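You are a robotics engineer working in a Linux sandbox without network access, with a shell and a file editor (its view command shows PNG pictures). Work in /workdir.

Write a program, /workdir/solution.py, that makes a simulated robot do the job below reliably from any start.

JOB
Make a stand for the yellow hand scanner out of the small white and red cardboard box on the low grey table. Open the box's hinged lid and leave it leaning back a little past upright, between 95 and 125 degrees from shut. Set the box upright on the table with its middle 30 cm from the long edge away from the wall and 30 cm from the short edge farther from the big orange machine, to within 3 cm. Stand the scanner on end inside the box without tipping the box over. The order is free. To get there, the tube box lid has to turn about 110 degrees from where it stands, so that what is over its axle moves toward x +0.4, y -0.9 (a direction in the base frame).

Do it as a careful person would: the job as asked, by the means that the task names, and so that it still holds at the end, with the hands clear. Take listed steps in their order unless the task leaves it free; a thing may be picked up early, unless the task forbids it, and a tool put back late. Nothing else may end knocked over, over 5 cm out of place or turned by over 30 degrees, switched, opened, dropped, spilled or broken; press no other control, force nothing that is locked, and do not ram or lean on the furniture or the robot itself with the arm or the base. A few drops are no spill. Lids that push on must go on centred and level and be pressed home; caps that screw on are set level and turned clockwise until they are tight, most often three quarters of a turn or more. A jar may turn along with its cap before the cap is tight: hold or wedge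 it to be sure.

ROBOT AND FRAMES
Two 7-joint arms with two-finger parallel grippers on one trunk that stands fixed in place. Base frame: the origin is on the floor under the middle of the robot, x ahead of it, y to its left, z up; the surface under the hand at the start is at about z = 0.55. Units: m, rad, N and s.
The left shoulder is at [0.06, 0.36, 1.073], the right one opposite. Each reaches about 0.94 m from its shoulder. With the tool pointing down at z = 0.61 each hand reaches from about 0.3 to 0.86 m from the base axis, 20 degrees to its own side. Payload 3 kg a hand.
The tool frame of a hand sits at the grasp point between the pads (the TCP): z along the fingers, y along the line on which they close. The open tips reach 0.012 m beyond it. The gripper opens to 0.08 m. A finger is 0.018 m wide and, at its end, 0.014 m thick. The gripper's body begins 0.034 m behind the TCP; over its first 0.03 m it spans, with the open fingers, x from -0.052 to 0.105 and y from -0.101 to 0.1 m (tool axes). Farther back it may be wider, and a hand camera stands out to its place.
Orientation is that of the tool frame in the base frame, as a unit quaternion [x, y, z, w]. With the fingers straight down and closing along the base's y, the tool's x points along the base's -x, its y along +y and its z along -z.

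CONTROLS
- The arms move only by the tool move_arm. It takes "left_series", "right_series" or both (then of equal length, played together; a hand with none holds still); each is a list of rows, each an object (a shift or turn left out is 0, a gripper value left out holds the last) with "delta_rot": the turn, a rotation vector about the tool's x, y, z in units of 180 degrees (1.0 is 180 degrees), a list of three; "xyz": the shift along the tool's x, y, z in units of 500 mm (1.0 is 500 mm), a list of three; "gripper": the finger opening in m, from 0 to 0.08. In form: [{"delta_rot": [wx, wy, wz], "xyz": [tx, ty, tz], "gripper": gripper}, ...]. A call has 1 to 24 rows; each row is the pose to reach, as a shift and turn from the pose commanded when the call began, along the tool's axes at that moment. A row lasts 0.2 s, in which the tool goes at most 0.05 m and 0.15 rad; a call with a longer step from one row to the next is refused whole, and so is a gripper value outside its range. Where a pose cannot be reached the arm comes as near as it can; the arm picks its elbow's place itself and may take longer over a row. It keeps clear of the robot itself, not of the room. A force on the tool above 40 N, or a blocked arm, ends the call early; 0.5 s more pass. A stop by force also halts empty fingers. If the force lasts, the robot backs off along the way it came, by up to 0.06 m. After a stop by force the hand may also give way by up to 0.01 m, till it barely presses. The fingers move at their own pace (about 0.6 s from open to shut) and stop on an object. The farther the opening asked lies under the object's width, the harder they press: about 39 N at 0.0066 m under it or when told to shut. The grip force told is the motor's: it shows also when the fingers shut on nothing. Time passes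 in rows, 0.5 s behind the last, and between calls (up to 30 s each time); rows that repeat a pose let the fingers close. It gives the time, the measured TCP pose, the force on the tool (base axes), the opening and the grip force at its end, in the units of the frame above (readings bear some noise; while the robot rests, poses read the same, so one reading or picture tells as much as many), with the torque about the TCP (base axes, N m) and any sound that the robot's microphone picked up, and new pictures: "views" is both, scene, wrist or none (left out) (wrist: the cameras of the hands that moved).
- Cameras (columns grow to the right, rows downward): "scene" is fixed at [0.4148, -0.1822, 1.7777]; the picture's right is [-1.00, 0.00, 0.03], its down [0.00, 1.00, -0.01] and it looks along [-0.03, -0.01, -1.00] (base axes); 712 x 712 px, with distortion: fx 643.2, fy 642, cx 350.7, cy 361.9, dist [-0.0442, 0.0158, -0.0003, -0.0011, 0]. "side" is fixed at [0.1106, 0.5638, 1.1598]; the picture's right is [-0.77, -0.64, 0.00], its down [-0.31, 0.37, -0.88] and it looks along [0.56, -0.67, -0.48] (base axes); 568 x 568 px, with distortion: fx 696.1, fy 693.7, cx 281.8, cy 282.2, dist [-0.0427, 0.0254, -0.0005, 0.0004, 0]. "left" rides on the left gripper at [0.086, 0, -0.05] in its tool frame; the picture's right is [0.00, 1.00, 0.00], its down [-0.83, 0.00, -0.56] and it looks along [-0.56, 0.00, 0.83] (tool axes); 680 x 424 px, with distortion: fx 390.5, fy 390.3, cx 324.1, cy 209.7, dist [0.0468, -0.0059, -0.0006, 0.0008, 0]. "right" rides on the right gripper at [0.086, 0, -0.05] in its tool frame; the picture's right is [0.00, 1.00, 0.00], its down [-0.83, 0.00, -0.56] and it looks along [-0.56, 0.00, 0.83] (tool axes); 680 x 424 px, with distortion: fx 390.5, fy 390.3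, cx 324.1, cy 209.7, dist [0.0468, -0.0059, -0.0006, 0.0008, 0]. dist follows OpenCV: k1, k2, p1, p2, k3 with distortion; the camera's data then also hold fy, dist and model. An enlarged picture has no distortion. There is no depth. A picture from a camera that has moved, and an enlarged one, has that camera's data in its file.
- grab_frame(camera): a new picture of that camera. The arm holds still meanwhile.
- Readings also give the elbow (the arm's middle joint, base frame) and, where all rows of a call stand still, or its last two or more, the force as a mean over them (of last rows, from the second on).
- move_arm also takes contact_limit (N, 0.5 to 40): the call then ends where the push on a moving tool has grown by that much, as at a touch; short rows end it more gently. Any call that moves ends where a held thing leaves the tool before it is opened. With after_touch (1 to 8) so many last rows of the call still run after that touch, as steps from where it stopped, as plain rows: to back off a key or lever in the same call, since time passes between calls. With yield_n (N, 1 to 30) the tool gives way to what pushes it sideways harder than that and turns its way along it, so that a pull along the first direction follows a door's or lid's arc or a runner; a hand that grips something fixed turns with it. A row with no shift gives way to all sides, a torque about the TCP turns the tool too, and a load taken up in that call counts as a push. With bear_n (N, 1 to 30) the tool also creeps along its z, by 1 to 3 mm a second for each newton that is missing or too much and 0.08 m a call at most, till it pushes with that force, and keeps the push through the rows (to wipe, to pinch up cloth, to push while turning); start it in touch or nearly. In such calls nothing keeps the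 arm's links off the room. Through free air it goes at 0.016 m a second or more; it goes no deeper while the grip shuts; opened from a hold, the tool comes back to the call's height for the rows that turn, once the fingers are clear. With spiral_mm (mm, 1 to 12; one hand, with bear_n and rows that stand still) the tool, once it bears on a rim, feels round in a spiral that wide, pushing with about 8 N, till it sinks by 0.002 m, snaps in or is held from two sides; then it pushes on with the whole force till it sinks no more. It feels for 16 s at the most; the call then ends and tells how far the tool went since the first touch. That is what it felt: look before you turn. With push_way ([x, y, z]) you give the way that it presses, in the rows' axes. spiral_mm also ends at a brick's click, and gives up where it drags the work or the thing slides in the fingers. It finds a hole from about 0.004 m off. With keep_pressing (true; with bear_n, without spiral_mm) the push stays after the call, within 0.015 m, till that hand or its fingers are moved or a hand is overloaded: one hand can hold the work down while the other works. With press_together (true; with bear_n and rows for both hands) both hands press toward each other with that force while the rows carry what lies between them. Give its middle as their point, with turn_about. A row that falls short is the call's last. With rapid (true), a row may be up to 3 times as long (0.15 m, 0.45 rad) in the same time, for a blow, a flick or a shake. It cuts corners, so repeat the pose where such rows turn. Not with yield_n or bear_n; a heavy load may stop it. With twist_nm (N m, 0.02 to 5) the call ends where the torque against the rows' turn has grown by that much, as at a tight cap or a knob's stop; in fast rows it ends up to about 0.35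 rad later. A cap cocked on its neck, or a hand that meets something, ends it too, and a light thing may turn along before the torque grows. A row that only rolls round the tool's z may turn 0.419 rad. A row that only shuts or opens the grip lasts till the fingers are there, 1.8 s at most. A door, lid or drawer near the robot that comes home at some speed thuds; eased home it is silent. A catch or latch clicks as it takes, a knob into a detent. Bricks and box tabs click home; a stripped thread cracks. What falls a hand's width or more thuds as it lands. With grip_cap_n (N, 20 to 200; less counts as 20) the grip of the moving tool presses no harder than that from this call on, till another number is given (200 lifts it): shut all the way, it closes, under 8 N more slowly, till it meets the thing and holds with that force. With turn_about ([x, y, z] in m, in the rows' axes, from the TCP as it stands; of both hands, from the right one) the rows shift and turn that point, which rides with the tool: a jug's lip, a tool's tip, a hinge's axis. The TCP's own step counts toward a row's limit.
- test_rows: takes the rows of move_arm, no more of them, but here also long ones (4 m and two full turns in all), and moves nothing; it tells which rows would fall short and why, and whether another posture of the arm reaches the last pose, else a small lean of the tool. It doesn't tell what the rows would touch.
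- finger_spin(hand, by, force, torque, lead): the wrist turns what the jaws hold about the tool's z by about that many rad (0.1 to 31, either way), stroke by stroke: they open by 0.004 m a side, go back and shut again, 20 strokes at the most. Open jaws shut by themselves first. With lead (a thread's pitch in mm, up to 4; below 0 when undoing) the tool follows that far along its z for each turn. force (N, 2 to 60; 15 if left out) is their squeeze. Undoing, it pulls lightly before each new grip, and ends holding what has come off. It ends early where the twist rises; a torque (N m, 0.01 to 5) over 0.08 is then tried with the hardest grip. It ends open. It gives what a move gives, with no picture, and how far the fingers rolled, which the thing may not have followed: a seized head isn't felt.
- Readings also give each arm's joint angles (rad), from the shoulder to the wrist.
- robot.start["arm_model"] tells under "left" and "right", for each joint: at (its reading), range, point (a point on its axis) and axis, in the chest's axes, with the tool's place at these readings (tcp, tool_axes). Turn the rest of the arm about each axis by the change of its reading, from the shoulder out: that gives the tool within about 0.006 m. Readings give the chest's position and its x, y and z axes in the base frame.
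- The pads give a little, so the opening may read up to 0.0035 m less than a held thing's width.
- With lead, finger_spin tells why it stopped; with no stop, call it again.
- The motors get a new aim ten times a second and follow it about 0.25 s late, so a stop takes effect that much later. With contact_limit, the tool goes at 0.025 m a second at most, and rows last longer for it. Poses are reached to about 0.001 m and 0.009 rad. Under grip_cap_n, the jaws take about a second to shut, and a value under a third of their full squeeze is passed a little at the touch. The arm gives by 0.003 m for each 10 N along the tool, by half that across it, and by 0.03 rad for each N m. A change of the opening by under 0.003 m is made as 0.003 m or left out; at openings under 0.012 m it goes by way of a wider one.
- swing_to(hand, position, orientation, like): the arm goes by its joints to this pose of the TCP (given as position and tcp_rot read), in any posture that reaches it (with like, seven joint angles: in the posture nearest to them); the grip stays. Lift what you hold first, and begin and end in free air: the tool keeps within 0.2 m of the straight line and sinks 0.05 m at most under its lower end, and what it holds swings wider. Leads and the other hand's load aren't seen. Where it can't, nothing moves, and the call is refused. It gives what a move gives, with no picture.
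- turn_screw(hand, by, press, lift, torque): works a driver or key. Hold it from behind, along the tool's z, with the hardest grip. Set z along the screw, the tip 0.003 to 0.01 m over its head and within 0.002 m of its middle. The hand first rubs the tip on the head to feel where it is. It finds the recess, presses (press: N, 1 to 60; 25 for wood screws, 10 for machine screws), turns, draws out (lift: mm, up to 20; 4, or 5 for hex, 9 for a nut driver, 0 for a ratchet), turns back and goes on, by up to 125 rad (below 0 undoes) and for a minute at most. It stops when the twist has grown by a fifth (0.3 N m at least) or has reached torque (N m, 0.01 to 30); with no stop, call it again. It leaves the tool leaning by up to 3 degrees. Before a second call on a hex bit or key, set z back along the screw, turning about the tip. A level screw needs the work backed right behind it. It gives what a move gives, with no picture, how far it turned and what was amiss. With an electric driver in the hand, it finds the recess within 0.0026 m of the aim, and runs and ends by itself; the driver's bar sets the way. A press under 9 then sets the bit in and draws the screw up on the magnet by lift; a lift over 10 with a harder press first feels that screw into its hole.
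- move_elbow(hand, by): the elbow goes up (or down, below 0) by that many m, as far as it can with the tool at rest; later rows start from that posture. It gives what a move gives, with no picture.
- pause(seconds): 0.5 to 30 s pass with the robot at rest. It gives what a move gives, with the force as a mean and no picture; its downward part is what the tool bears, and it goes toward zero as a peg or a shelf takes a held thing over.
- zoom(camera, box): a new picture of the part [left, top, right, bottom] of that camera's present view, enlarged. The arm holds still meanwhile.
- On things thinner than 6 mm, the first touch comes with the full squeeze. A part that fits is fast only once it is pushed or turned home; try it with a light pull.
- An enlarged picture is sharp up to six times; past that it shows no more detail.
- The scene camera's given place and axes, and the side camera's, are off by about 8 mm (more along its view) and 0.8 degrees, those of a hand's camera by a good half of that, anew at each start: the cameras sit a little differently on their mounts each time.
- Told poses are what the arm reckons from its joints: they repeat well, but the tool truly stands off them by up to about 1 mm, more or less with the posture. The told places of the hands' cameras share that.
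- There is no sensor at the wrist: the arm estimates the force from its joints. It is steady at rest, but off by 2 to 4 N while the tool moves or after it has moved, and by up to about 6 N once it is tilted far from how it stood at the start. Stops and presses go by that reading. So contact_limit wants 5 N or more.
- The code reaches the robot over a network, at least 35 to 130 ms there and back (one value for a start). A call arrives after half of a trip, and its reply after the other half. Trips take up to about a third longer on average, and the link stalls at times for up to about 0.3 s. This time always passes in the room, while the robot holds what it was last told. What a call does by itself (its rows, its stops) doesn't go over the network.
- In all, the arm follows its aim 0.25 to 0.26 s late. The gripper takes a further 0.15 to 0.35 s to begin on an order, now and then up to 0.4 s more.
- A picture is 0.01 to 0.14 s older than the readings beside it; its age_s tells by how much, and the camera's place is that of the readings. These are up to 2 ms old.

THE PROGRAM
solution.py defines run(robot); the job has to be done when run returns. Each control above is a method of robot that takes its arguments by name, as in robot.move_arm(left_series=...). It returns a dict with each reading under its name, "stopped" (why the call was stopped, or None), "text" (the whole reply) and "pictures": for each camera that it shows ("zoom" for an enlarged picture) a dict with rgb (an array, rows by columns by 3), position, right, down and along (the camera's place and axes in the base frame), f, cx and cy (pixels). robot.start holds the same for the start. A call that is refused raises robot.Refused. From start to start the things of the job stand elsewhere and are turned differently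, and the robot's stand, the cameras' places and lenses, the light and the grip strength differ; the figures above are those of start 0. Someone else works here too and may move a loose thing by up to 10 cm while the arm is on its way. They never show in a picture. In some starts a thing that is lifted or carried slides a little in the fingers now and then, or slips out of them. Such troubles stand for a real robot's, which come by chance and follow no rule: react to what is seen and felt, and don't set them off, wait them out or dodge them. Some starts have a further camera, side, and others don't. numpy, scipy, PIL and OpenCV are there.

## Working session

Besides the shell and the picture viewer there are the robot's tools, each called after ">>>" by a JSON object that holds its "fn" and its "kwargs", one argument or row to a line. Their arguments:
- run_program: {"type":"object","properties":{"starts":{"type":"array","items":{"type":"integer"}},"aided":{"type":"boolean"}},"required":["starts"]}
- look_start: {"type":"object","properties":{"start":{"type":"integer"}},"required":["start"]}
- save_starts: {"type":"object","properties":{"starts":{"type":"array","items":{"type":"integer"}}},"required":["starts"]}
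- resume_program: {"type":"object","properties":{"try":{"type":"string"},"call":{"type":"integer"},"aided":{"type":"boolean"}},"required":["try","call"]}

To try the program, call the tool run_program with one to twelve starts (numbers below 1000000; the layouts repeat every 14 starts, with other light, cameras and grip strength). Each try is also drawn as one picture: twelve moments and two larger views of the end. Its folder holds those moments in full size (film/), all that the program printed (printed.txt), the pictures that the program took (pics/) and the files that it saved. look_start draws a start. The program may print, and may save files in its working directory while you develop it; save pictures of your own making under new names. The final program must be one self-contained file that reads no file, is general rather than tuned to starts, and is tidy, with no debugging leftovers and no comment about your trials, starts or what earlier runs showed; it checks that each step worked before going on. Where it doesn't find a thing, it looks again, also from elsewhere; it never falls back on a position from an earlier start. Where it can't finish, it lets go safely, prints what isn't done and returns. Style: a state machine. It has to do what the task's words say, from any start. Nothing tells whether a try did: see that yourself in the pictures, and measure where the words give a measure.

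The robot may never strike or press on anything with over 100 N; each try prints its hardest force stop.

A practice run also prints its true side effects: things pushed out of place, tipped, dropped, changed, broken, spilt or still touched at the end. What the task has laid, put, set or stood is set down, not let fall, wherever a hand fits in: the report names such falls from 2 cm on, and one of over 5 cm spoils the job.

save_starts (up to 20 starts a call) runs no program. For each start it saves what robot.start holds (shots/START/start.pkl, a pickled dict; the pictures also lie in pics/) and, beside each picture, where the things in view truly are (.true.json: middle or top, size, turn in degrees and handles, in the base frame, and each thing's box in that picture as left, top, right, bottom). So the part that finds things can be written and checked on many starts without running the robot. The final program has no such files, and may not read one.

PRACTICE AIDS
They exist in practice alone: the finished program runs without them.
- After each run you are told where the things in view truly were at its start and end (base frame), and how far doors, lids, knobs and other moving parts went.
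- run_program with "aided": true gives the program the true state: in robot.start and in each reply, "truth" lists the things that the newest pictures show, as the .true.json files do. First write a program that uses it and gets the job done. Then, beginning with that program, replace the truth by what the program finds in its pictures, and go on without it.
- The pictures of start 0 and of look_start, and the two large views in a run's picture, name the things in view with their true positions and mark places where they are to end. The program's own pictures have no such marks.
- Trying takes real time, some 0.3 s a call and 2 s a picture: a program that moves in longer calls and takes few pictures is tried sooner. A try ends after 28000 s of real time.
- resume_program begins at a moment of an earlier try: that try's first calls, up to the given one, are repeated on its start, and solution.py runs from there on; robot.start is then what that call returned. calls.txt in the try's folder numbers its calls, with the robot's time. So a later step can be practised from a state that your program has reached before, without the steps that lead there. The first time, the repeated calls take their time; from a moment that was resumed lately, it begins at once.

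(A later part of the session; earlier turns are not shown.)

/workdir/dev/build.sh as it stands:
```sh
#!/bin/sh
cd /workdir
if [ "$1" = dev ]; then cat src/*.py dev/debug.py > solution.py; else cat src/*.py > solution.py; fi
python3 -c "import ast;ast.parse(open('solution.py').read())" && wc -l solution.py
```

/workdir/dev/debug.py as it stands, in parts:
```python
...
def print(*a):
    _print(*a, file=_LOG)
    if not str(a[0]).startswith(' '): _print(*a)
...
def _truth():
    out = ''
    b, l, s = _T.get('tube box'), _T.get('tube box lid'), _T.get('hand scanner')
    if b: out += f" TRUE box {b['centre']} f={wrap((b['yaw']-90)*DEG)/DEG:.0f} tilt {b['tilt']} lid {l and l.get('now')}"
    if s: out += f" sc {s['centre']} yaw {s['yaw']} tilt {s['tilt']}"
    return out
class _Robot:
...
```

>>> {"fn": "run_program", "kwargs": {
  "starts": [60,61,62,63,64,65,66,67,68,69,70,71],
  "aided": false
}}

```text
start 60: the program ran to its end; ended at 178 s after 107 calls; force stops 0; side effects: none; picture: runs/017_start60/film.png
truly, at the start (base frame, m): tube box lid middle [0.641, -0.252, 0.646], turned to -0.0 degrees (shut 0.0, open 150.0); tube box middle [0.642, -0.253, 0.597], turned -130.0 degrees; low table top [0.55, -0.28, 0.55], turned -180.0 degrees; hand scanner middle [0.378, 0.068, 0.568], turned 47.0 degrees; banded blank bundle middle [0.739, -0.563, 0.902], turned -94.0 degrees; banded blank bundle middle [0.739, -0.537, 0.966], turned -87.0 degrees; banded blank bundle middle [0.738, -0.557, 0.838], turned -92.0 degrees; banded blank bundle middle [0.731, -0.539, 1.03], turned -88.0 degrees; banded blank bundle middle [0.73, -0.567, 0.774], turned -90.0 degrees; banded blank bundle middle [0.735, -0.533, 1.094], turned -87.0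 degrees; banded blank bundle middle [0.74, -0.558, 0.71], turned -90.0 degrees; banded blank bundle middle [0.37, -0.505, 0.587], turned -102.0 degrees; banded blank bundle middle [0.729, -0.56, 0.646], turned -93.0 degrees; scanner button middle [0.381, 0.072, 0.582], slid to -0.0 (shut 0.0, open 0.003); banded blank bundle middle [0.734, -0.573, 0.582], turned -88.0 degrees
truly, at the end (base frame, m): tube box lid middle [0.584, -0.084, 0.697], turned to 110.2 degrees (shut 0.0, open 150.0); tube box middle [0.55, -0.15, 0.597], turned -27.0 degrees; low table top [0.55, -0.28, 0.55], turned -180.0 degrees; hand scanner middle [0.543, -0.16, 0.632], turned -115.0 degrees; tubebox top [0.55, -0.15, 0.553], turned -27.0 degrees; banded blank bundle middle [0.731, -0.539, 1.03], turned -88.0 degrees; banded blank bundle middle [0.739, -0.537, 0.966], turned -87.0 degrees; banded blank bundle middle [0.735, -0.533, 1.094], turned -87.0 degrees; banded blank bundle middle [0.739, -0.563, 0.902], turned -94.0 degrees; banded blank bundle middle [0.738, -0.557, 0.838], turned -92.0 degrees; banded blank bundle middle [0.73, -0.567, 0.774], turned -90.0 degrees; banded blank bundle middle [0.37, -0.505, 0.587], turned -102.0 degrees
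truly, parts that move: tube box lid turns from 0 (shut) to 150 (open) degrees: -0 at the start, -0 to 110.2 on the way, 110.2 at the end; scanner button slides from 0 (shut) to 3 (open) mm: -0 at the start, -0 to -0 on the way, -0 at the end
Done: the scanner stands in the open box, and the box is at its place.

start 61: the program ran to its end; ended at 181 s after 109 calls; force stops 0; side effects: none; picture: runs/017_start61/film.png
truly, at the start (base frame, m): tube box lid middle [0.577, -0.217, 0.646], turned to -0.0 degrees (shut 0.0, open 150.0); tube box middle [0.579, -0.216, 0.597], turned -75.0 degrees; low table top [0.65, -0.23, 0.55], turned 180.0 degrees; hand scanner middle [0.475, 0.123, 0.568], turned 72.0 degrees; banded blank bundle middle [0.47, -0.455, 0.587], turned -102.0 degrees; scanner button middle [0.477, 0.128, 0.582], slid to -0.0 (shut 0.0, open 0.003); banded blank bundle middle [0.839, -0.488, 0.966], turned -87.0 degrees; banded blank bundle middle [0.831, -0.49, 1.03], turned -88.0 degrees
truly, at the end (base frame, m): tube box lid middle [0.657, -0.03, 0.698], turned to 105.3 degrees (shut 0.0, open 150.0); tube box middle [0.649, -0.099, 0.597], turned -6.0 degrees; low table top [0.65, -0.23, 0.55], turned 180.0 degrees; hand scanner middle [0.648, -0.102, 0.632], turned -95.0 degrees; tubebox top [0.649, -0.099, 0.553], turned -6.0 degrees; banded blank bundle middle [0.47, -0.455, 0.587], turned -102.0 degrees; tube filler air valve middle [0.33, -0.916, 0.934], turned to 90.0 degrees (shut 0.0, open 90.0); banded blank bundle middle [0.831, -0.49, 1.03], turned -88.0 degrees; banded blank bundle middle [0.839, -0.488, 0.966], turned -87.0 degrees; banded blank bundle middle [0.834, -0.483, 1.094], turned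 -87.0 degrees; banded blank bundle middle [0.838, -0.513, 0.902], turned -94.0 degrees
truly, parts that move: tube box lid turns from 0 (shut) to 150 (open) degrees: -0 at the start, -0 to 105.3 on the way, 105.3 at the end; scanner button slides from 0 (shut) to 3 (open) mm: -0 at the start, -0 to -0 on the way, -0 at the end; tube filler air valve turns from 0 (shut) to 90 (open) degrees: 90 at the start, 90 to 90 on the way, 90 at the end
Done: the scanner stands in the open box, and the box is at its place.

start 62: the program ran to its end; ended at 250 s after 145 calls; force stops 1, the hardest at 40 N; side effects: none; picture: runs/017_start62/film.png
truly, at the start (base frame, m): tube box lid middle [0.609, -0.228, 0.646], turned to -0.0 degrees (shut 0.0, open 150.0); tube box middle [0.609, -0.227, 0.597], turned -16.0 degrees; low table top [0.6, -0.18, 0.55], turned -180.0 degrees; hand scanner middle [0.418, 0.028, 0.568], turned -105.0 degrees; banded blank bundle middle [0.781, -0.439, 1.03], turned -88.0 degrees; banded blank bundle middle [0.789, -0.437, 0.966], turned -87.0 degrees; banded blank bundle middle [0.785, -0.433, 1.094], turned -87.0 degrees; banded blank bundle middle [0.789, -0.463, 0.902], turned -94.0 degrees; banded blank bundle middle [0.788, -0.457, 0.838], turned -92.0 degrees; scanner button middle [0.417, 0.023, 0.582], slid to -0.0 (shut 0.0, open 0.003); banded blank bundle middle [0.78, -0.467, 0.774], turned -90.0 degrees; banded blank bundle middle [0.42, -0.405, 0.587], turned -102.0 degrees; banded blank bundle middle [0.79, -0.458, 0.71], turned -90.0 degrees
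truly, at the end (base frame, m): tube box lid middle [0.627, 0.019, 0.697], turned to 110.3 degrees (shut 0.0, open 150.0); tube box middle [0.601, -0.051, 0.597], turned -20.0 degrees; low table top [0.6, -0.18, 0.55], turned -180.0 degrees; hand scanner middle [0.597, -0.061, 0.632], turned -109.0 degrees; tubebox top [0.601, -0.051, 0.553], turned -20.0 degrees; banded blank bundle middle [0.781, -0.439, 1.03], turned -88.0 degrees; banded blank bundle middle [0.789, -0.437, 0.966], turned -87.0 degrees; banded blank bundle middle [0.785, -0.433, 1.094], turned -87.0 degrees; banded blank bundle middle [0.789, -0.463, 0.902], turned -94.0 degrees; banded blank bundle middle [0.4, -0.825, 0.745], turned -176.0 degrees; banded blank bundle middle [0.788, -0.457, 0.838], turned -92.0 degrees; banded blank bundle middle [0.42, -0.405, 0.587], turned -102.0 degrees; banded blank bundle middle [0.78, -0.467, 0.774], turned -90.0 degrees
truly, parts that move: tube box lid turns from 0 (shut) to 150 (open) degrees: -0 at the start, -0 to 110.3 on the way, 110.3 at the end; scanner button slides from 0 (shut) to 3 (open) mm: -0 at the start, -0 to -0 on the way, -0 at the end
Setback in PICK_SCANNER: the scanner did not come up
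Done: the scanner stands in the open box, and the box is at its place.

start 63: the program ran to its end; ended at 203 s after 133 calls; force stops 0; side effects: none; picture: runs/017_start63/film.png
truly, at the start (base frame, m): tube box lid middle [0.387, -0.028, 0.646], turned to -0.0 degrees (shut 0.0, open 150.0); tube box middle [0.387, -0.029, 0.597], turned 178.0 degrees; low table top [0.6, -0.18, 0.55], turned 180.0 degrees; hand scanner middle [0.53, 0.138, 0.568], turned 75.0 degrees; banded blank bundle middle [0.789, -0.438, 0.966], turned -87.0 degrees; banded blank bundle middle [0.788, -0.463, 0.902], turned -94.0 degrees; banded blank bundle middle [0.781, -0.44, 1.03], turned -88.0 degrees; banded blank bundle middle [0.788, -0.458, 0.838], turned -92.0 degrees; banded blank bundle middle [0.784, -0.433, 1.094], turned -87.0 degrees; banded blank bundle middle [0.78, -0.467, 0.774], turned -90.0 degrees; banded blank bundle middle [0.79, -0.458, 0.71], turned -90.0 degrees; scanner button middle [0.531, 0.143, 0.582], slid to -0.0 (shut 0.0, open 0.003); banded blank bundle middle [0.779, -0.461, 0.646], turned -93.0 degrees; banded blank bundle middle [0.42, -0.405, 0.587], turned -102.0 degrees; banded blank bundle middle [0.784, -0.473, 0.582], turned -88.0 degrees
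truly, at the end (base frame, m): tube box lid middle [0.614, -0.125, 0.697], turned to 109.7 degrees (shut 0.0, open 150.0); tube box middle [0.598, -0.053, 0.597], turned -168.0 degrees; low table top [0.6, -0.18, 0.55], turned 180.0 degrees; hand scanner middle [0.593, -0.034, 0.632], turned 101.0 degrees; tubebox top [0.598, -0.053, 0.553], turned -168.0 degrees; banded blank bundle middle [0.781, -0.44, 1.03], turned -88.0 degrees; tube filler air valve middle [0.28, -0.865, 0.934], turned to 90.0 degrees (shut 0.0, open 90.0); banded blank bundle middle [0.789, -0.438, 0.966], turned -87.0 degrees; banded blank bundle middle [0.784, -0.433, 1.094], turned -87.0 degrees; banded blank bundle middle [0.788, -0.463, 0.902], turned -94.0 degrees; banded blank bundle middle [0.4, -0.825, 0.745], turned -176.0 degrees; banded blank bundle middle [0.788, -0.458, 0.838], turned -92.0 degrees; banded blank bundle middle [0.42, -0.405, 0.587], turned -102.0 degrees; banded blank bundle middle [0.78, -0.467, 0.774], turned -90.0 degrees
truly, parts that move: tube box lid turns from 0 (shut) to 150 (open) degrees: -0 at the start, -0 to 109.7 on the way, 109.7 at the end; scanner button slides from 0 (shut) to 3 (open) mm: -0 at the start, -0 to -0 on the way, -0 at the end; tube filler air valve turns from 0 (shut) to 90 (open) degrees: 90 at the start, 90 to 90 on the way, 90 at the end
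Done: the scanner stands in the open box, and the box is at its place.

start 64: the program ran to its end; ended at 264 s after 156 calls; force stops 0; side effects: none; picture: runs/017_start64/film.png
truly, at the start (base frame, m): tube box lid middle [0.368, -0.222, 0.646], turned to -0.0 degrees (shut 0.0, open 150.0); tube box middle [0.367, -0.222, 0.597], turned 101.0 degrees; low table top [0.6, -0.23, 0.55], turned -180.0 degrees; hand scanner middle [0.433, 0.137, 0.568], turned 172.0 degrees; banded blank bundle middle [0.42, -0.455, 0.587], turned -102.0 degrees; banded blank bundle middle [0.789, -0.513, 0.902], turned -94.0 degrees; banded blank bundle middle [0.788, -0.507, 0.838], turned -92.0 degrees; banded blank bundle middle [0.789, -0.487, 0.966], turned -87.0 degrees; banded blank bundle middle [0.78, -0.517, 0.774], turned -90.0 degrees; banded blank bundle middle [0.781, -0.489, 1.03], turned -88.0 degrees; banded blank bundle middle [0.79, -0.508, 0.71], turned -90.0 degrees; banded blank bundle middle [0.785, -0.483, 1.094], turned -87.0 degrees; banded blank bundle middle [0.779, -0.51, 0.646], turned -93.0 degrees; banded blank bundle middle [0.784, -0.523, 0.582], turned -88.0 degrees; scanner button middle [0.428, 0.138, 0.582], slid to -0.0 (shut 0.0, open 0.003)
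truly, at the end (base frame, m): tube box lid middle [0.561, -0.167, 0.697], turned to 110.3 degrees (shut 0.0, open 150.0); tube box middle [0.599, -0.103, 0.597], turned 149.0 degrees; low table top [0.6, -0.23, 0.55], turned -180.0 degrees; hand scanner middle [0.601, -0.1, 0.632], turned 58.0 degrees; tubebox top [0.599, -0.103, 0.553], turned 149.0 degrees; banded blank bundle middle [0.781, -0.489, 1.03], turned -88.0 degrees; banded blank bundle middle [0.789, -0.487, 0.966], turned -87.0 degrees; banded blank bundle middle [0.785, -0.483, 1.094], turned -87.0 degrees; banded blank bundle middle [0.789, -0.513, 0.902], turned -94.0 degrees; banded blank bundle middle [0.42, -0.455, 0.587], turned -102.0 degrees; banded blank bundle middle [0.788, -0.507, 0.838], turned -92.0 degrees; tube filler air valve middle [0.28, -0.915, 0.934], turned to 90.0 degrees (shut 0.0, open 90.0); banded blank bundle middle [0.78, -0.517, 0.774], turned -90.0 degrees
truly, parts that move: tube box lid turns from 0 (shut) to 150 (open) degrees: -0 at the start, -0 to 110.3 on the way, 110.3 at the end; scanner button slides from 0 (shut) to 3 (open) mm: -0 at the start, -0 to -0 on the way, -0 at the end; tube filler air valve turns from 0 (shut) to 90 (open) degrees: 90 at the start, 90 to 90 on the way, 90 at the end
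Done: the scanner stands in the open box, and the box is at its place.

start 65: the program ran to its end; ended at 171 s after 104 calls; force stops 0; side effects: none; picture: runs/017_start65/film.png
truly, at the start (base frame, m): tube box lid middle [0.427, -0.17, 0.646], turned to -0.0 degrees (shut 0.0, open 150.0); tube box middle [0.427, -0.169, 0.597], turned -8.0 degrees; low table top [0.6, -0.23, 0.55], turned -180.0 degrees; hand scanner middle [0.362, 0.041, 0.568], turned 7.0 degrees; banded blank bundle middle [0.789, -0.513, 0.902], turned -94.0 degrees; banded blank bundle middle [0.788, -0.507, 0.838], turned -92.0 degrees; banded blank bundle middle [0.789, -0.487, 0.966], turned -87.0 degrees; banded blank bundle middle [0.42, -0.455, 0.587], turned -102.0 degrees; banded blank bundle middle [0.781, -0.489, 1.03], turned -88.0 degrees; banded blank bundle middle [0.78, -0.517, 0.774], turned -90.0 degrees; banded blank bundle middle [0.785, -0.483, 1.094], turned -87.0 degrees; banded blank bundle middle [0.79, -0.508, 0.71], turned -90.0 degrees; banded blank bundle middle [0.779, -0.51, 0.646], turned -93.0 degrees; scanner button middle [0.367, 0.042, 0.582], slid to -0.0 (shut 0.0, open 0.003); banded blank bundle middle [0.784, -0.523, 0.582], turned -88.0 degrees; banded blank bundle middle [0.4, -0.875, 0.745], turned -176.0 degrees
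truly, at the end (base frame, m): tube box lid middle [0.629, -0.036, 0.697], turned to 108.6 degrees (shut 0.0, open 150.0); tube box middle [0.599, -0.103, 0.597], turned -24.0 degrees; low table top [0.6, -0.23, 0.55], turned -180.0 degrees; hand scanner middle [0.591, -0.122, 0.632], turned -115.0 degrees; tubebox top [0.599, -0.103, 0.553], turned -24.0 degrees; banded blank bundle middle [0.781, -0.489, 1.03], turned -88.0 degrees; banded blank bundle middle [0.789, -0.487, 0.966], turned -87.0 degrees; banded blank bundle middle [0.785, -0.483, 1.094], turned -87.0 degrees; banded blank bundle middle [0.789, -0.513, 0.902], turned -94.0 degrees; banded blank bundle middle [0.42, -0.455, 0.587], turned -102.0 degrees; banded blank bundle middle [0.788, -0.507, 0.838], turned -92.0 degrees; tube filler air valve middle [0.28, -0.915, 0.934], turned to 90.0 degrees (shut 0.0, open 90.0); banded blank bundle middle [0.78, -0.517, 0.774], turned -90.0 degrees
truly, parts that move: tube box lid turns from 0 (shut) to 150 (open) degrees: -0 at the start, -0 to 108.6 on the way, 108.6 at the end; scanner button slides from 0 (shut) to 3 (open) mm: -0 at the start, -0 to -0 on the way, -0 at the end; tube filler air valve turns from 0 (shut) to 90 (open) degrees: 90 at the start, 90 to 90 on the way, 90 at the end
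Done: the scanner stands in the open box, and the box is at its place.

start 66: the program ran to its end; ended at 163 s after 98 calls; force stops 0; side effects: none; picture: runs/017_start66/film.png
truly, at the start (base frame, m): tube box lid middle [0.678, -0.038, 0.646], turned to -0.0 degrees (shut 0.0, open 150.0); tube box middle [0.678, -0.039, 0.597], turned -176.0 degrees; low table top [0.6, -0.28, 0.55], turned -180.0 degrees; hand scanner middle [0.446, 0.013, 0.568], turned -141.0 degrees; banded blank bundle middle [0.789, -0.537, 0.966], turned -87.0 degrees; banded blank bundle middle [0.781, -0.539, 1.03], turned -88.0 degrees; banded blank bundle middle [0.789, -0.563, 0.902], turned -94.0 degrees; banded blank bundle middle [0.788, -0.557, 0.838], turned -92.0 degrees; banded blank bundle middle [0.785, -0.533, 1.094], turned -87.0 degrees; banded blank bundle middle [0.78, -0.567, 0.774], turned -90.0 degrees; banded blank bundle middle [0.42, -0.505, 0.587], turned -102.0 degrees; banded blank bundle middle [0.79, -0.558, 0.71], turned -90.0 degrees; banded blank bundle middle [0.779, -0.56, 0.646], turned -93.0 degrees
truly, at the end (base frame, m): tube box lid middle [0.582, -0.226, 0.696], turned to 110.6 degrees (shut 0.0, open 150.0); tube box middle [0.6, -0.153, 0.597], turned 167.0 degrees; low table top [0.6, -0.28, 0.55], turned -180.0 degrees; hand scanner middle [0.601, -0.15, 0.632], turned 76.0 degrees; tubebox top [0.6, -0.153, 0.553], turned 167.0 degrees; banded blank bundle middle [0.781, -0.539, 1.03], turned -88.0 degrees; banded blank bundle middle [0.789, -0.537, 0.966], turned -87.0 degrees; banded blank bundle middle [0.785, -0.533, 1.094], turned -87.0 degrees; banded blank bundle middle [0.789, -0.563,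 0.902], turned -94.0 degrees; banded blank bundle middle [0.42, -0.505, 0.587], turned -102.0 degrees; banded blank bundle middle [0.788, -0.557, 0.838], turned -92.0 degrees; banded blank bundle middle [0.78, -0.567, 0.774], turned -90.0 degrees
truly, parts that move: tube box lid turns from 0 (shut) to 150 (open) degrees: -0 at the start, -0 to 110.6 on the way, 110.6 at the end; scanner button slides from 0 (shut) to 3 (open) mm: -0 at the start, -0 to -0 on the way, -0 at the end
Done: the scanner stands in the open box, and the box is at its place.

start 67: the program ran to its end; ended at 166 s after 104 calls; force stops 0; side effects: none; picture: runs/017_start67/film.png
truly, at the start (base frame, m): tube box lid middle [0.408, -0.039, 0.646], turned to -0.0 degrees (shut 0.0, open 150.0); tube box middle [0.407, -0.04, 0.597], turned 137.0 degrees; low table top [0.6, -0.23, 0.55], turned -180.0 degrees; hand scanner middle [0.669, 0.11, 0.568], turned 116.0 degrees; scanner button middle [0.667, 0.114, 0.582], slid to -0.0 (shut 0.0, open 0.003); banded blank bundle middle [0.789, -0.487, 0.966], turned -87.0 degrees; banded blank bundle middle [0.781, -0.489, 1.03], turned -88.0 degrees; banded blank bundle middle [0.789, -0.513, 0.902], turned -94.0 degrees; banded blank bundle middle [0.785, -0.483, 1.094], turned -87.0 degrees; banded blank bundle middle [0.788, -0.507, 0.838], turned -92.0 degrees; banded blank bundle middle [0.78, -0.517, 0.774], turned -90.0 degrees; banded blank bundle middle [0.42, -0.455, 0.587], turned -102.0 degrees
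truly, at the end (base frame, m): tube box lid middle [0.582, -0.178, 0.696], turned to 110.7 degrees (shut 0.0, open 150.0); tube box middle [0.596, -0.105, 0.597], turned 169.0 degrees; low table top [0.6, -0.23, 0.55], turned -180.0 degrees; hand scanner middle [0.6, -0.084, 0.632], turned 77.0 degrees; tubebox top [0.596, -0.105, 0.553], turned 169.0 degrees; banded blank bundle middle [0.781, -0.489, 1.03], turned -88.0 degrees; banded blank bundle middle [0.789, -0.487, 0.966], turned -87.0 degrees; banded blank bundle middle [0.785, -0.483, 1.094], turned -87.0 degrees; banded blank bundle middle [0.789, -0.513, 0.902], turned -94.0 degrees; banded blank bundle middle [0.42, -0.455, 0.587], turned -102.0 degrees; banded blank bundle middle [0.788, -0.507, 0.838], turned -92.0 degrees; banded blank bundle middle [0.78, -0.517, 0.774], turned -90.0 degrees
truly, parts that move: tube box lid turns from 0 (shut) to 150 (open) degrees: -0 at the start, -0 to 110.7 on the way, 110.7 at the end; scanner button slides from 0 (shut) to 3 (open) mm: -0 at the start, -0 to -0 on the way, -0 at the end
Done: the scanner stands in the open box, and the box is at its place.

start 68: the program ran to its end; ended at 223 s after 129 calls; force stops 0; side effects: none; picture: runs/017_start68/film.png
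truly, at the start (base frame, m): tube box lid middle [0.609, -0.11, 0.646], turned to -0.0 degrees (shut 0.0, open 150.0); tube box middle [0.608, -0.108, 0.597], turned 31.0 degrees; low table top [0.65, -0.18, 0.55], turned 180.0 degrees; hand scanner middle [0.477, 0.182, 0.568], turned 117.0 degrees; banded blank bundle middle [0.839, -0.438, 0.966], turned -87.0 degrees; banded blank bundle middle [0.831, -0.44, 1.03], turned -88.0 degrees; banded blank bundle middle [0.838, -0.463, 0.902], turned -94.0 degrees; banded blank bundle middle [0.838, -0.458, 0.838], turned -92.0 degrees; banded blank bundle middle [0.834, -0.433, 1.094], turned -87.0 degrees; banded blank bundle middle [0.83, -0.467, 0.774], turned -90.0 degrees; scanner button middle [0.475, 0.186, 0.582], slid to -0.0 (shut 0.0, open 0.003); banded blank bundle middle [0.84, -0.458, 0.71], turned -90.0 degrees; banded blank bundle middle [0.47, -0.405, 0.587], turned -102.0 degrees; banded blank bundle middle [0.829, -0.461, 0.646], turned -93.0 degrees
truly, at the end (base frame, m): tube box lid middle [0.62, -0.117, 0.698], turned to 104.8 degrees (shut 0.0, open 150.0); tube box middle [0.649, -0.055, 0.597], turned 155.0 degrees; low table top [0.65, -0.18, 0.55], turned 180.0 degrees; hand scanner middle [0.65, -0.053, 0.632], turned 64.0 degrees; tubebox top [0.649, -0.055, 0.553], turned 155.0 degrees; tube filler air valve middle [0.33, -0.866, 0.934], turned to 90.0 degrees (shut 0.0, open 90.0); banded blank bundle middle [0.45, -0.825, 0.745], turned -176.0 degrees; banded blank bundle middle [0.47, -0.405, 0.587], turned -102.0 degrees; banded blank bundle middle [0.831, -0.44, 1.03], turned -88.0 degrees; banded blank bundle middle [0.839, -0.438, 0.966], turned -87.0 degrees; banded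 blank bundle middle [0.834, -0.433, 1.094], turned -87.0 degrees
truly, parts that move: tube box lid turns from 0 (shut) to 150 (open) degrees: -0 at the start, -0 to 104.8 on the way, 104.8 at the end; scanner button slides from 0 (shut) to 3 (open) mm: -0 at the start, -0 to -0 on the way, -0 at the end; tube filler air valve turns from 0 (shut) to 90 (open) degrees: 90 at the start, 90 to 90 on the way, 90 at the end
Done: the scanner stands in the open box, and the box is at its place.

start 69: the program ran to its end; ended at 163 s after 102 calls; force stops 0; side effects: none; picture: runs/017_start69/film.png
truly, at the start (base frame, m): tube box lid middle [0.626, -0.067, 0.646], turned to -0.0 degrees (shut 0.0, open 150.0); tube box middle [0.626, -0.065, 0.597], turned 18.0 degrees; low table top [0.55, -0.28, 0.55], turned 180.0 degrees; hand scanner middle [0.409, 0.002, 0.568], turned -26.0 degrees; banded blank bundle middle [0.739, -0.538, 0.966], turned -87.0 degrees; banded blank bundle middle [0.731, -0.54, 1.03], turned -88.0 degrees; banded blank bundle middle [0.738, -0.563, 0.902], turned -94.0 degrees; banded blank bundle middle [0.738, -0.557, 0.838], turned -92.0 degrees; scanner button middle [0.413, 0.0, 0.582], slid to -0.0 (shut 0.0, open 0.003); banded blank bundle middle [0.73, -0.567, 0.774], turned -90.0 degrees; banded blank bundle middle [0.734, -0.533, 1.094], turned -87.0 degrees; banded blank bundle middle [0.37, -0.505, 0.587], turned -102.0 degrees; banded blank bundle middle [0.74, -0.558, 0.71], turned -90.0 degrees
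truly, at the end (base frame, m): tube box lid middle [0.584, -0.086, 0.696], turned to 111.0 degrees (shut 0.0, open 150.0); tube box middle [0.55, -0.152, 0.597], turned -27.0 degrees; low table top [0.55, -0.28, 0.55], turned 180.0 degrees; hand scanner middle [0.544, -0.163, 0.632], turned -116.0 degrees; tubebox top [0.55, -0.152, 0.553], turned -27.0 degrees; banded blank bundle middle [0.731, -0.54, 1.03], turned -88.0 degrees; banded blank bundle middle [0.739, -0.538, 0.966], turned -87.0 degrees; banded blank bundle middle [0.734, -0.533, 1.094], turned -87.0 degrees; banded blank bundle middle [0.738, -0.563, 0.902], turned -94.0 degrees; banded blank bundle middle [0.738, -0.557, 0.838], turned -92.0 degrees; banded blank bundle middle [0.73, -0.567, 0.774], turned -90.0 degrees; banded blank bundle middle [0.37, -0.505, 0.587], turned -102.0 degrees
truly, parts that move: tube box lid turns from 0 (shut) to 150 (open) degrees: -0 at the start, -0 to 111 on the way, 111 at the end; scanner button slides from 0 (shut) to 3 (open) mm: -0 at the start, -0 to -0 on the way, -0 at the end
Done: the scanner stands in the open box, and the box is at its place.

start 70: the program ran to its end; ended at 191 s after 111 calls; force stops 0; side effects: none; picture: runs/017_start70/film.png
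truly, at the start (base frame, m): tube box lid middle [0.446, -0.139, 0.646], turned to -0.0 degrees (shut 0.0, open 150.0); tube box middle [0.447, -0.14, 0.597], turned -156.0 degrees; low table top [0.6, -0.28, 0.55], turned 180.0 degrees; hand scanner middle [0.526, 0.036, 0.568], turned -79.0 degrees; banded blank bundle middle [0.789, -0.538, 0.966], turned -87.0 degrees; banded blank bundle middle [0.781, -0.54, 1.03], turned -88.0 degrees; scanner button middle [0.527, 0.031, 0.582], slid to -0.0 (shut 0.0, open 0.003); banded blank bundle middle [0.788, -0.563, 0.902], turned -94.0 degrees; banded blank bundle middle [0.788, -0.558, 0.838], turned -92.0 degrees; banded blank bundle middle [0.784, -0.533, 1.094], turned -87.0 degrees; banded blank bundle middle [0.42, -0.505, 0.587], turned -102.0 degrees; banded blank bundle middle [0.78, -0.567, 0.774], turned -90.0 degrees; banded blank bundle middle [0.79, -0.558, 0.71], turned -90.0 degrees
truly, at the end (base frame, m): tube box lid middle [0.609, -0.087, 0.696], turned to 111.2 degrees (shut 0.0, open 150.0); tube box middle [0.597, -0.162, 0.597], turned -9.0 degrees; low table top [0.6, -0.28, 0.55], turned 180.0 degrees; hand scanner middle [0.594, -0.172, 0.632], turned -98.0 degrees; tubebox top [0.597, -0.162, 0.553], turned -9.0 degrees; banded blank bundle middle [0.781, -0.54, 1.03], turned -88.0 degrees; banded blank bundle middle [0.789, -0.538, 0.966], turned -87.0 degrees; banded blank bundle middle [0.784, -0.533, 1.094], turned -87.0 degrees; banded blank bundle middle [0.788, -0.563, 0.902], turned -94.0 degrees; banded blank bundle middle [0.42, -0.505, 0.587], turned -102.0 degrees; banded blank bundle middle [0.788, -0.558, 0.838], turned -92.0 degrees; banded blank bundle middle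 [0.78, -0.567, 0.774], turned -90.0 degrees
truly, parts that move: tube box lid turns from 0 (shut) to 150 (open) degrees: -0 at the start, -0 to 111.2 on the way, 111.2 at the end; scanner button slides from 0 (shut) to 3 (open) mm: -0 at the start, -0 to -0 on the way, -0 at the end
Setback in OPEN_LID: the box has been moved
Done: the scanner stands in the open box, and the box is at its place.

start 71: the program ran to its end; ended at 183 s after 103 calls; force stops 0; side effects: none; picture: runs/017_start71/film.png
truly, at the start (base frame, m): tube box lid middle [0.492, 0.086, 0.646], turned to -0.0 degrees (shut 0.0, open 150.0); tube box middle [0.492, 0.087, 0.597], turned -10.0 degrees; low table top [0.6, -0.18, 0.55], turned -180.0 degrees; hand scanner middle [0.669, 0.171, 0.568], turned 75.0 degrees; banded blank bundle middle [0.789, -0.437, 0.966], turned -87.0 degrees; scanner button middle [0.67, 0.176, 0.582], slid to -0.0 (shut 0.0, open 0.003); banded blank bundle middle [0.781, -0.439, 1.03], turned -88.0 degrees; banded blank bundle middle [0.789, -0.463, 0.902], turned -94.0 degrees; banded blank bundle middle [0.788, -0.457, 0.838], turned -92.0 degrees; banded blank bundle middle [0.785, -0.433, 1.094], turned -87.0 degrees
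truly, at the end (base frame, m): tube box lid middle [0.564, -0.118, 0.697], turned to 109.8 degrees (shut 0.0, open 150.0); tube box middle [0.598, -0.053, 0.597], turned 153.0 degrees; low table top [0.6, -0.18, 0.55], turned -180.0 degrees; hand scanner middle [0.605, -0.04, 0.632], turned 62.0 degrees; tubebox top [0.598, -0.053, 0.553], turned 153.0 degrees; banded blank bundle middle [0.781, -0.439, 1.03], turned -88.0 degrees; tube filler air valve middle [0.28, -0.865, 0.934], turned to 90.0 degrees (shut 0.0, open 90.0); banded blank bundle middle [0.789, -0.437, 0.966], turned -87.0 degrees; banded blank bundle middle [0.785, -0.433, 1.094], turned -87.0 degrees; banded blank bundle middle [0.789, -0.463, 0.902], turned -94.0 degrees; banded blank bundle middle [0.4, -0.825, 0.745], turned -176.0 degrees; banded blank bundle middle [0.788, -0.457, 0.838], turned -92.0 degrees; banded blank bundle middle [0.42, -0.405, 0.587], turned -102.0 degrees; banded blank bundle middle [0.78, -0.467, 0.774], turned -90.0 degrees
truly, parts that move: tube box lid turns from 0 (shut) to 150 (open) degrees: -0 at the start, -0 to 109.8 on the way, 109.8 at the end; scanner button slides from 0 (shut) to 3 (open) mm: -0 at the start, -0 to -0 on the way, -0 at the end; tube filler air valve turns from 0 (shut) to 90 (open) degrees: 90 at the start, 90 to 90 on the way, 90 at the end
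Done: the scanner stands in the open box, and the box is at its place.
```

```bash
cd /workdir && ls runs/017_start62 runs/017_start62/film; ls runs/017_start62/pics | grep png | tr '\n' ' '; cat runs/017_start62/calls.txt | sed -n 60,145p | tr '\n' ';' | cut -c1-3000; cat runs/017_start62/printed.txt
```

```text
runs/017_start62:
calls.txt
film
film.png
pics
printed.txt
solution.py

runs/017_start62/film:
00_0s.png
01_14s.png
02_38s.png
03_55s.png
04_75s.png
05_92s.png
06_104s.png
07_132s.png
08_157s.png
09_185s.png
10_217s.png
11_250s.png
000_left.png 000_right.png 000_scene.png 000_side.png 004_scene.png 008_right.png 012_right.png 016_right.png 020_right.png 023_right.png 027_right.png 028_left.png 033_left.png 041_right.png 044_right.png 045_left.png 050_left.png 058_right.png 062_right.png 063_left.png 068_right.png 069_left.png 072_left.png 081_right.png 085_right.png 086_left.png 091_left.png 094_left.png 105_right.png 108_right.png 109_left.png 114_right.png 124_right.png 128_right.png 129_left.png 133_right.png 138_right.png 145_left.png 146_right.png 148_left.png 149_right.png 160_right.png 165_right.png 169_right.png 170_left.png 175_left.png 60 110.5 s move_arm;61 113.1 s move_arm;62 114.7 s swing_to;63 116.2 s swing_to;64 116.3 s grab_frame;65 118.1 s swing_to;66 119.4 s swing_to;67 119.5 s grab_frame;68 120.1 s grab_frame;69 132.1 s swing_to;70 133.2 s swing_to;71 134.5 s move_arm;72 134.6 s grab_frame;73 140.7 s move_arm;74 140.8 s grab_frame;75 142.9 s move_arm;76 145.1 s move_arm;77 148.8 s move_arm;78 150.1 s move_arm;79 151.3 s move_arm;80 153.9 s move_arm;81 155.5 s swing_to;82 157.1 s swing_to;83 157.2 s grab_frame;84 158.9 s swing_to;85 160.1 s swing_to;86 160.2 s grab_frame;87 160.6 s grab_frame;88 164.3 s swing_to;89 165.8 s swing_to;90 168.4 s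 move_arm;91 168.5 s grab_frame;92 171.4 s move_arm;93 173.0 s move_arm;94 174.7 s move_arm;95 175.6 s move_arm;96 176.8 s move_arm;97 179.6 s move_arm;98 181.5 s swing_to;99 183.1 s swing_to;100 183.2 s grab_frame;101 184.8 s swing_to;102 186.1 s swing_to;103 186.2 s grab_frame;104 186.6 s grab_frame;105 190.3 s swing_to;106 191.8 s swing_to;107 194.4 s move_arm;108 194.6 s grab_frame;109 197.5 s move_arm;110 199.1 s move_arm;111 200.8 s move_arm;112 200.9 s grab_frame;113 203.9 s swing_to;114 205.4 s swing_to;115 207.2 s swing_to;116 208.7 s swing_to;117 209.6 s move_arm;118 209.7 s grab_frame;119 209.9 s grab_frame;120 212.2 s move_arm;121 212.3 s grab_frame;122 212.5 s grab_frame;123 217.3 s move_arm;124 220.4 s move_arm;125 221.7 s move_arm;126 224.7 s move_arm;127 226.2 s swing_to;128 227.7 s swing_to;129 229.2 s swing_to;130 231.4 s swing_to;131 231.5 s grab_frame;132 233.5 s swing_to;133 235.7 s swing_to;134 237.2 s swing_to;135 238.7 s swing_to;136 238.8 s grab_frame;137 242.1 s swing_to;138 243.0 s swing_to;139 243.2 s grab_frame;140 243.5 s grab_frame;141 245.7 s swing_to;142 247.2 s swing_to;143 248.6 s swing_to;144 250.2 s swing_to;145 250.3 s grab_frame;
Setback in PICK_SCANNER: the scanner did not come up
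Done: the scanner stands in the open box, and the box is at its place.
```

View /workdir/runs/017_start62/film.png

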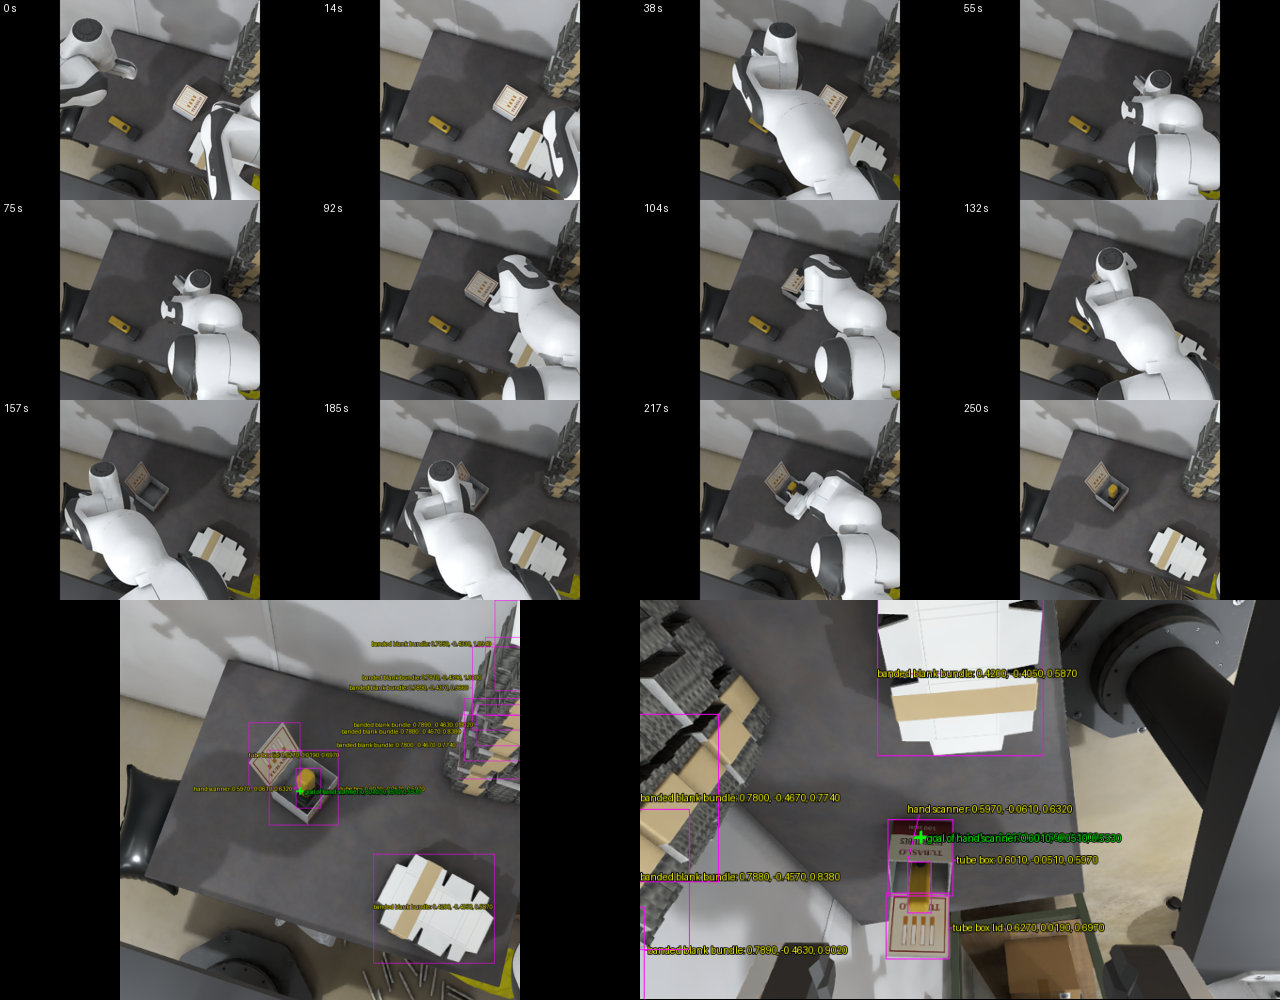

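```bash
cd /workdir && cat > solution.py <<'EOF'
def run(robot):
    print(robot.start["text"][:900]); print("STOPPED", robot.start.get("stopped"))
    print([t for t in robot.start.get("truth") or [] if "scanner" in t["name"]])
EOF
```

```text
(no output)
```

>>> {"fn": "resume_program", "kwargs": {
  "try": "017_start62",
  "call": 94,
  "aided": true
}}

```text
start 62: the program ran to its end; ended at 175 s after 0 calls; force stops 1, the hardest at 40 N; side effects: none; picture: runs/018_start62/film.png
truly, at the start (base frame, m): tube box lid middle [0.609, -0.228, 0.646], turned to -0.0 degrees (shut 0.0, open 150.0); tube box middle [0.609, -0.227, 0.597], turned -16.0 degrees; low table top [0.6, -0.18, 0.55], turned -180.0 degrees; hand scanner middle [0.418, 0.028, 0.568], turned -105.0 degrees; banded blank bundle middle [0.781, -0.439, 1.03], turned -88.0 degrees; banded blank bundle middle [0.789, -0.437, 0.966], turned -87.0 degrees; banded blank bundle middle [0.785, -0.433, 1.094], turned -87.0 degrees; banded blank bundle middle [0.789, -0.463, 0.902], turned -94.0 degrees; banded blank bundle middle [0.788, -0.457, 0.838], turned -92.0 degrees; scanner button middle [0.417, 0.023, 0.582], slid to -0.0 (shut 0.0, open 0.003); banded blank bundle middle [0.78, -0.467, 0.774], turned -90.0 degrees; banded blank bundle middle [0.42, -0.405, 0.587], turned -102.0 degrees; banded blank bundle middle [0.79, -0.458, 0.71], turned -90.0 degrees
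truly, at the end (base frame, m): tube box lid middle [0.627, 0.019, 0.697], turned to 110.3 degrees (shut 0.0, open 150.0); tube box middle [0.601, -0.051, 0.597], turned -20.0 degrees; low table top [0.6, -0.18, 0.55], turned -180.0 degrees; hand scanner middle [0.42, 0.03, 0.568], turned -105.0 degrees; tubebox top [0.601, -0.051, 0.553], turned -20.0 degrees; scanner button middle [0.419, 0.025, 0.582], slid to -0.0 (shut 0.0, open 0.003)
truly, parts that move: tube box lid turns from 0 (shut) to 150 (open) degrees: -0 at the start, -0 to 110.3 on the way, 110.3 at the end; scanner button slides from 0 (shut) to 3 (open) mm: -0 at the start, -0 to -0 on the way, -0 at the end
time: 174.7
left_position: [0.399, 0.4996, 0.9998]
left_tcp_rot: [0.586, 0.805, -0.051, 0.073]
left_wrist_force: [-0.2, -3.5, 1.9]
left_ft_torque: [0.48, 0.2, 0.17]
left_grip_width: 0.08
left_grip_force: 0.0
left_joint angles: [0.066, -0.518, -0.539, 2.728, -0.103, 0.887, -1.602]
left_elbow: [-0.032, 0.409, 1.3828]
right_position: [0.4325, 0.0816, 0.6076]
right_tcp_rot: [-0.598, 0.778, -0.117, -0.152]
right_wrist_force: [0.3, -0.1, -0.5]
right_ft_torque: [0.0, 0.04, -0.18]
right_grip_width: 0.0
right_grip_force: 28.9
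right_joint angles: [1.326, 1.215, -0.459, 1.539, 0.445, 0.881, -0.602]
right_elbow: [0.1731, -0.0562, 1.114]
right joints allow a turn about the tool's z of: [2.967, -3.665]
chest position: [-0.0, 0.0001, 1.0729]
chest axes: [[1.0, 0.0, 0.0], [0.0, 1.0, 0.0], [0.0, 0.0, 1.0]]
stops so far: 1, the hardest at 40 N
stopped in row 5 (right hand): the held thing left the tool; t
STOPPED stopped in row 5 (right hand): the held thing left the tool; the commanded pose is now the measured one
[{'name': 'hand scanner', 'centre': [0.42, 0.03, 0.568], 'size': [0.16, 0.06, 0.036], 'yaw': -105.0, 'tilt': 0, 'foot_top_z': [0.55, 0.586]}, {'name': 'scanner button', 'centre': [0.419, 0.025, 0.582], 'handles': [[0.419, 0.025, 0.585]], 'moves': 'slides', 'axis': [0.0, 0.0, -1.0], 'now': -0.0, 'shut_open': [0.0, 0.003]}]
```

```bash
cd /workdir && cp dev/final_v1.py solution.py
```

```text
(no output)
```

```bash
cd /workdir && sed -n 18,62p runs/017_start62/calls.txt | tr '\n' ';'; dev/build.sh dev; cat >> solution.py <<'EOF'
_ga = _Robot.__getattr__
def _ga2(self, name):
    f = _ga(self, name)
    def call(**kw):
        r = f(**kw)
        line = [l for l in r.get('text', '').split('\n') if 'stops so far' in l]
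        if line and line != self.__dict__.get('line'):
            self.line = line; print('FORCE', self.n, name, {k: v for k, v in kw.items() if 'series' not in k}, r['text'], _truth())
        return r
    return call
_Robot.__getattr__ = _ga2
EOF
```

```text
18 42.4 s grab_frame;19 44.7 s swing_to;20 46.0 s swing_to;21 46.1 s grab_frame;22 46.8 s grab_frame;23 49.2 s swing_to;24 50.4 s swing_to;25 52.8 s move_arm;26 53.0 s grab_frame;27 55.4 s move_arm;28 56.4 s move_arm;29 58.9 s move_arm;30 60.1 s swing_to;31 61.9 s swing_to;32 62.1 s grab_frame;33 63.6 s swing_to;34 65.5 s swing_to;35 65.6 s grab_frame;36 66.2 s grab_frame;37 68.5 s swing_to;38 69.6 s swing_to;39 72.0 s move_arm;40 72.2 s grab_frame;41 74.6 s move_arm;42 78.3 s move_arm;43 80.7 s move_arm;44 81.8 s swing_to;45 83.7 s swing_to;46 83.9 s grab_frame;47 85.8 s swing_to;48 87.9 s swing_to;49 88.0 s grab_frame;50 88.7 s grab_frame;51 90.7 s swing_to;52 92.4 s swing_to;53 94.4 s move_arm;54 94.5 s grab_frame;55 95.0 s grab_frame;56 98.0 s move_arm;57 98.1 s grab_frame;58 103.6 s move_arm;59 109.1 s move_arm;60 110.5 s move_arm;61 113.1 s move_arm;62 114.7 s swing_to;1765 solution.py
```

>>> {"fn": "run_program", "kwargs": {
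  "starts": [62],
  "aided": true
}}

```text
start 62: the program ran to its end; ended at 225 s after 131 calls; force stops 0; side effects: none; picture: runs/019_start62/film.png
truly, at the start (base frame, m): tube box lid middle [0.609, -0.228, 0.646], turned to -0.0 degrees (shut 0.0, open 150.0); tube box middle [0.609, -0.227, 0.597], turned -16.0 degrees; low table top [0.6, -0.18, 0.55], turned -180.0 degrees; hand scanner middle [0.418, 0.028, 0.568], turned -105.0 degrees; banded blank bundle middle [0.781, -0.439, 1.03], turned -88.0 degrees; banded blank bundle middle [0.789, -0.437, 0.966], turned -87.0 degrees; banded blank bundle middle [0.785, -0.433, 1.094], turned -87.0 degrees; banded blank bundle middle [0.789, -0.463, 0.902], turned -94.0 degrees; banded blank bundle middle [0.788, -0.457, 0.838], turned -92.0 degrees; scanner button middle [0.417, 0.023, 0.582], slid to -0.0 (shut 0.0, open 0.003); banded blank bundle middle [0.78, -0.467, 0.774], turned -90.0 degrees; banded blank bundle middle [0.42, -0.405, 0.587], turned -102.0 degrees; banded blank bundle middle [0.79, -0.458, 0.71], turned -90.0 degrees
truly, at the end (base frame, m): tube box lid middle [0.626, 0.019, 0.697], turned to 110.0 degrees (shut 0.0, open 150.0); tube box middle [0.601, -0.051, 0.597], turned -20.0 degrees; low table top [0.6, -0.18, 0.55], turned -180.0 degrees; hand scanner middle [0.596, -0.062, 0.632], turned -108.0 degrees; tubebox top [0.601, -0.051, 0.553], turned -20.0 degrees; banded blank bundle middle [0.781, -0.439, 1.03], turned -88.0 degrees; banded blank bundle middle [0.789, -0.437, 0.966], turned -87.0 degrees; banded blank bundle middle [0.785, -0.433, 1.094], turned -87.0 degrees; banded blank bundle middle [0.789, -0.463, 0.902], turned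 -94.0 degrees; banded blank bundle middle [0.4, -0.825, 0.745], turned -176.0 degrees; banded blank bundle middle [0.788, -0.457, 0.838], turned -92.0 degrees; banded blank bundle middle [0.42, -0.405, 0.587], turned -102.0 degrees; banded blank bundle middle [0.78, -0.467, 0.774], turned -90.0 degrees
truly, parts that move: tube box lid turns from 0 (shut) to 150 (open) degrees: -0 at the start, -0 to 110 on the way, 110 at the end; scanner button slides from 0 (shut) to 3 (open) mm: -0 at the start, -0 to -0 on the way, -0 at the end
Setback in PICK_SCANNER: the scanner did not come up
Done: the scanner stands in the open box, and the box is at its place.
```

```bash
cd /workdir && cp dev/final_v1.py solution.py
```

```text
(no output)
```

```bash
cd /workdir && cat > solution.py <<'EOF'
def run(robot):
    print("\n".join(l for l in robot.start["text"].split("\n") if not l.startswith(("left", "chest"))))
EOF
```

```text
(no output)
```

>>> {"fn": "resume_program", "kwargs": {
  "try": "017_start62",
  "call": 27
}}

```text
start 62: the program ran to its end; ended at 55 s after 0 calls; force stops 0; side effects: tubebox a lid is still touched; picture: runs/020_start62/film.png
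truly, at the start (base frame, m): tube box lid middle [0.609, -0.228, 0.646], turned to -0.0 degrees (shut 0.0, open 150.0); tube box middle [0.609, -0.227, 0.597], turned -16.0 degrees; low table top [0.6, -0.18, 0.55], turned -180.0 degrees; hand scanner middle [0.418, 0.028, 0.568], turned -105.0 degrees; banded blank bundle middle [0.781, -0.439, 1.03], turned -88.0 degrees; banded blank bundle middle [0.789, -0.437, 0.966], turned -87.0 degrees; banded blank bundle middle [0.785, -0.433, 1.094], turned -87.0 degrees; banded blank bundle middle [0.789, -0.463, 0.902], turned -94.0 degrees; banded blank bundle middle [0.788, -0.457, 0.838], turned -92.0 degrees; scanner button middle [0.417, 0.023, 0.582], slid to -0.0 (shut 0.0, open 0.003); banded blank bundle middle [0.78, -0.467, 0.774], turned -90.0 degrees; banded blank bundle middle [0.42, -0.405, 0.587], turned -102.0 degrees; banded blank bundle middle [0.79, -0.458, 0.71], turned -90.0 degrees
truly, at the end (base frame, m): tube box lid middle [0.609, -0.228, 0.646], turned to -0.0 degrees (shut 0.0, open 150.0); tube box middle [0.609, -0.227, 0.597], turned -16.0 degrees; low table top [0.6, -0.18, 0.55], turned -180.0 degrees; hand scanner middle [0.418, 0.028, 0.568], turned -105.0 degrees; banded blank bundle middle [0.42, -0.405, 0.587], turned -102.0 degrees; banded blank bundle middle [0.779, -0.46, 0.646], turned -93.0 degrees; banded blank bundle middle [0.79, -0.458, 0.71], turned -90.0 degrees; banded blank bundle middle [0.784, -0.473, 0.582], turned -88.0 degrees; banded blank bundle middle [0.78, -0.467, 0.774], turned -90.0 degrees; scanner button middle [0.417, 0.023, 0.582], slid to -0.0 (shut 0.0, open 0.003); banded blank bundle middle [0.788, -0.457, 0.838], turned -92.0 degrees;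 banded blank bundle middle [0.789, -0.463, 0.902], turned -94.0 degrees; banded blank bundle middle [0.789, -0.437, 0.966], turned -87.0 degrees
truly, parts that move: tube box lid turns from 0 (shut) to 150 (open) degrees: -0 at the start, -0 to -0 on the way, -0 at the end; scanner button slides from 0 (shut) to 3 (open) mm: -0 at the start, -0 to -0 on the way, -0 at the end
time: 55.4
right_position: [0.6089, -0.2264, 0.6588]
right_tcp_rot: [0.261, 0.965, 0.0, -0.001]
right_wrist_force: [0.8, 0.6, 0.8]
right_ft_torque: [-0.08, 0.11, 0.02]
right_grip_width: 0.08
right_grip_force: 0.1
right_joint angles: [0.194, 0.871, 0.033, 2.0, -0.091, 0.272, 0.829]
right_elbow: [0.3491, -0.3012, 1.214]
right joints allow a turn about the tool's z of: [1.92, -5.061]
stopped in row 9 (right hand): the force on the tool changed by as much as was asked; the commanded pose now lies on the row's line, as far along as the tool got
```

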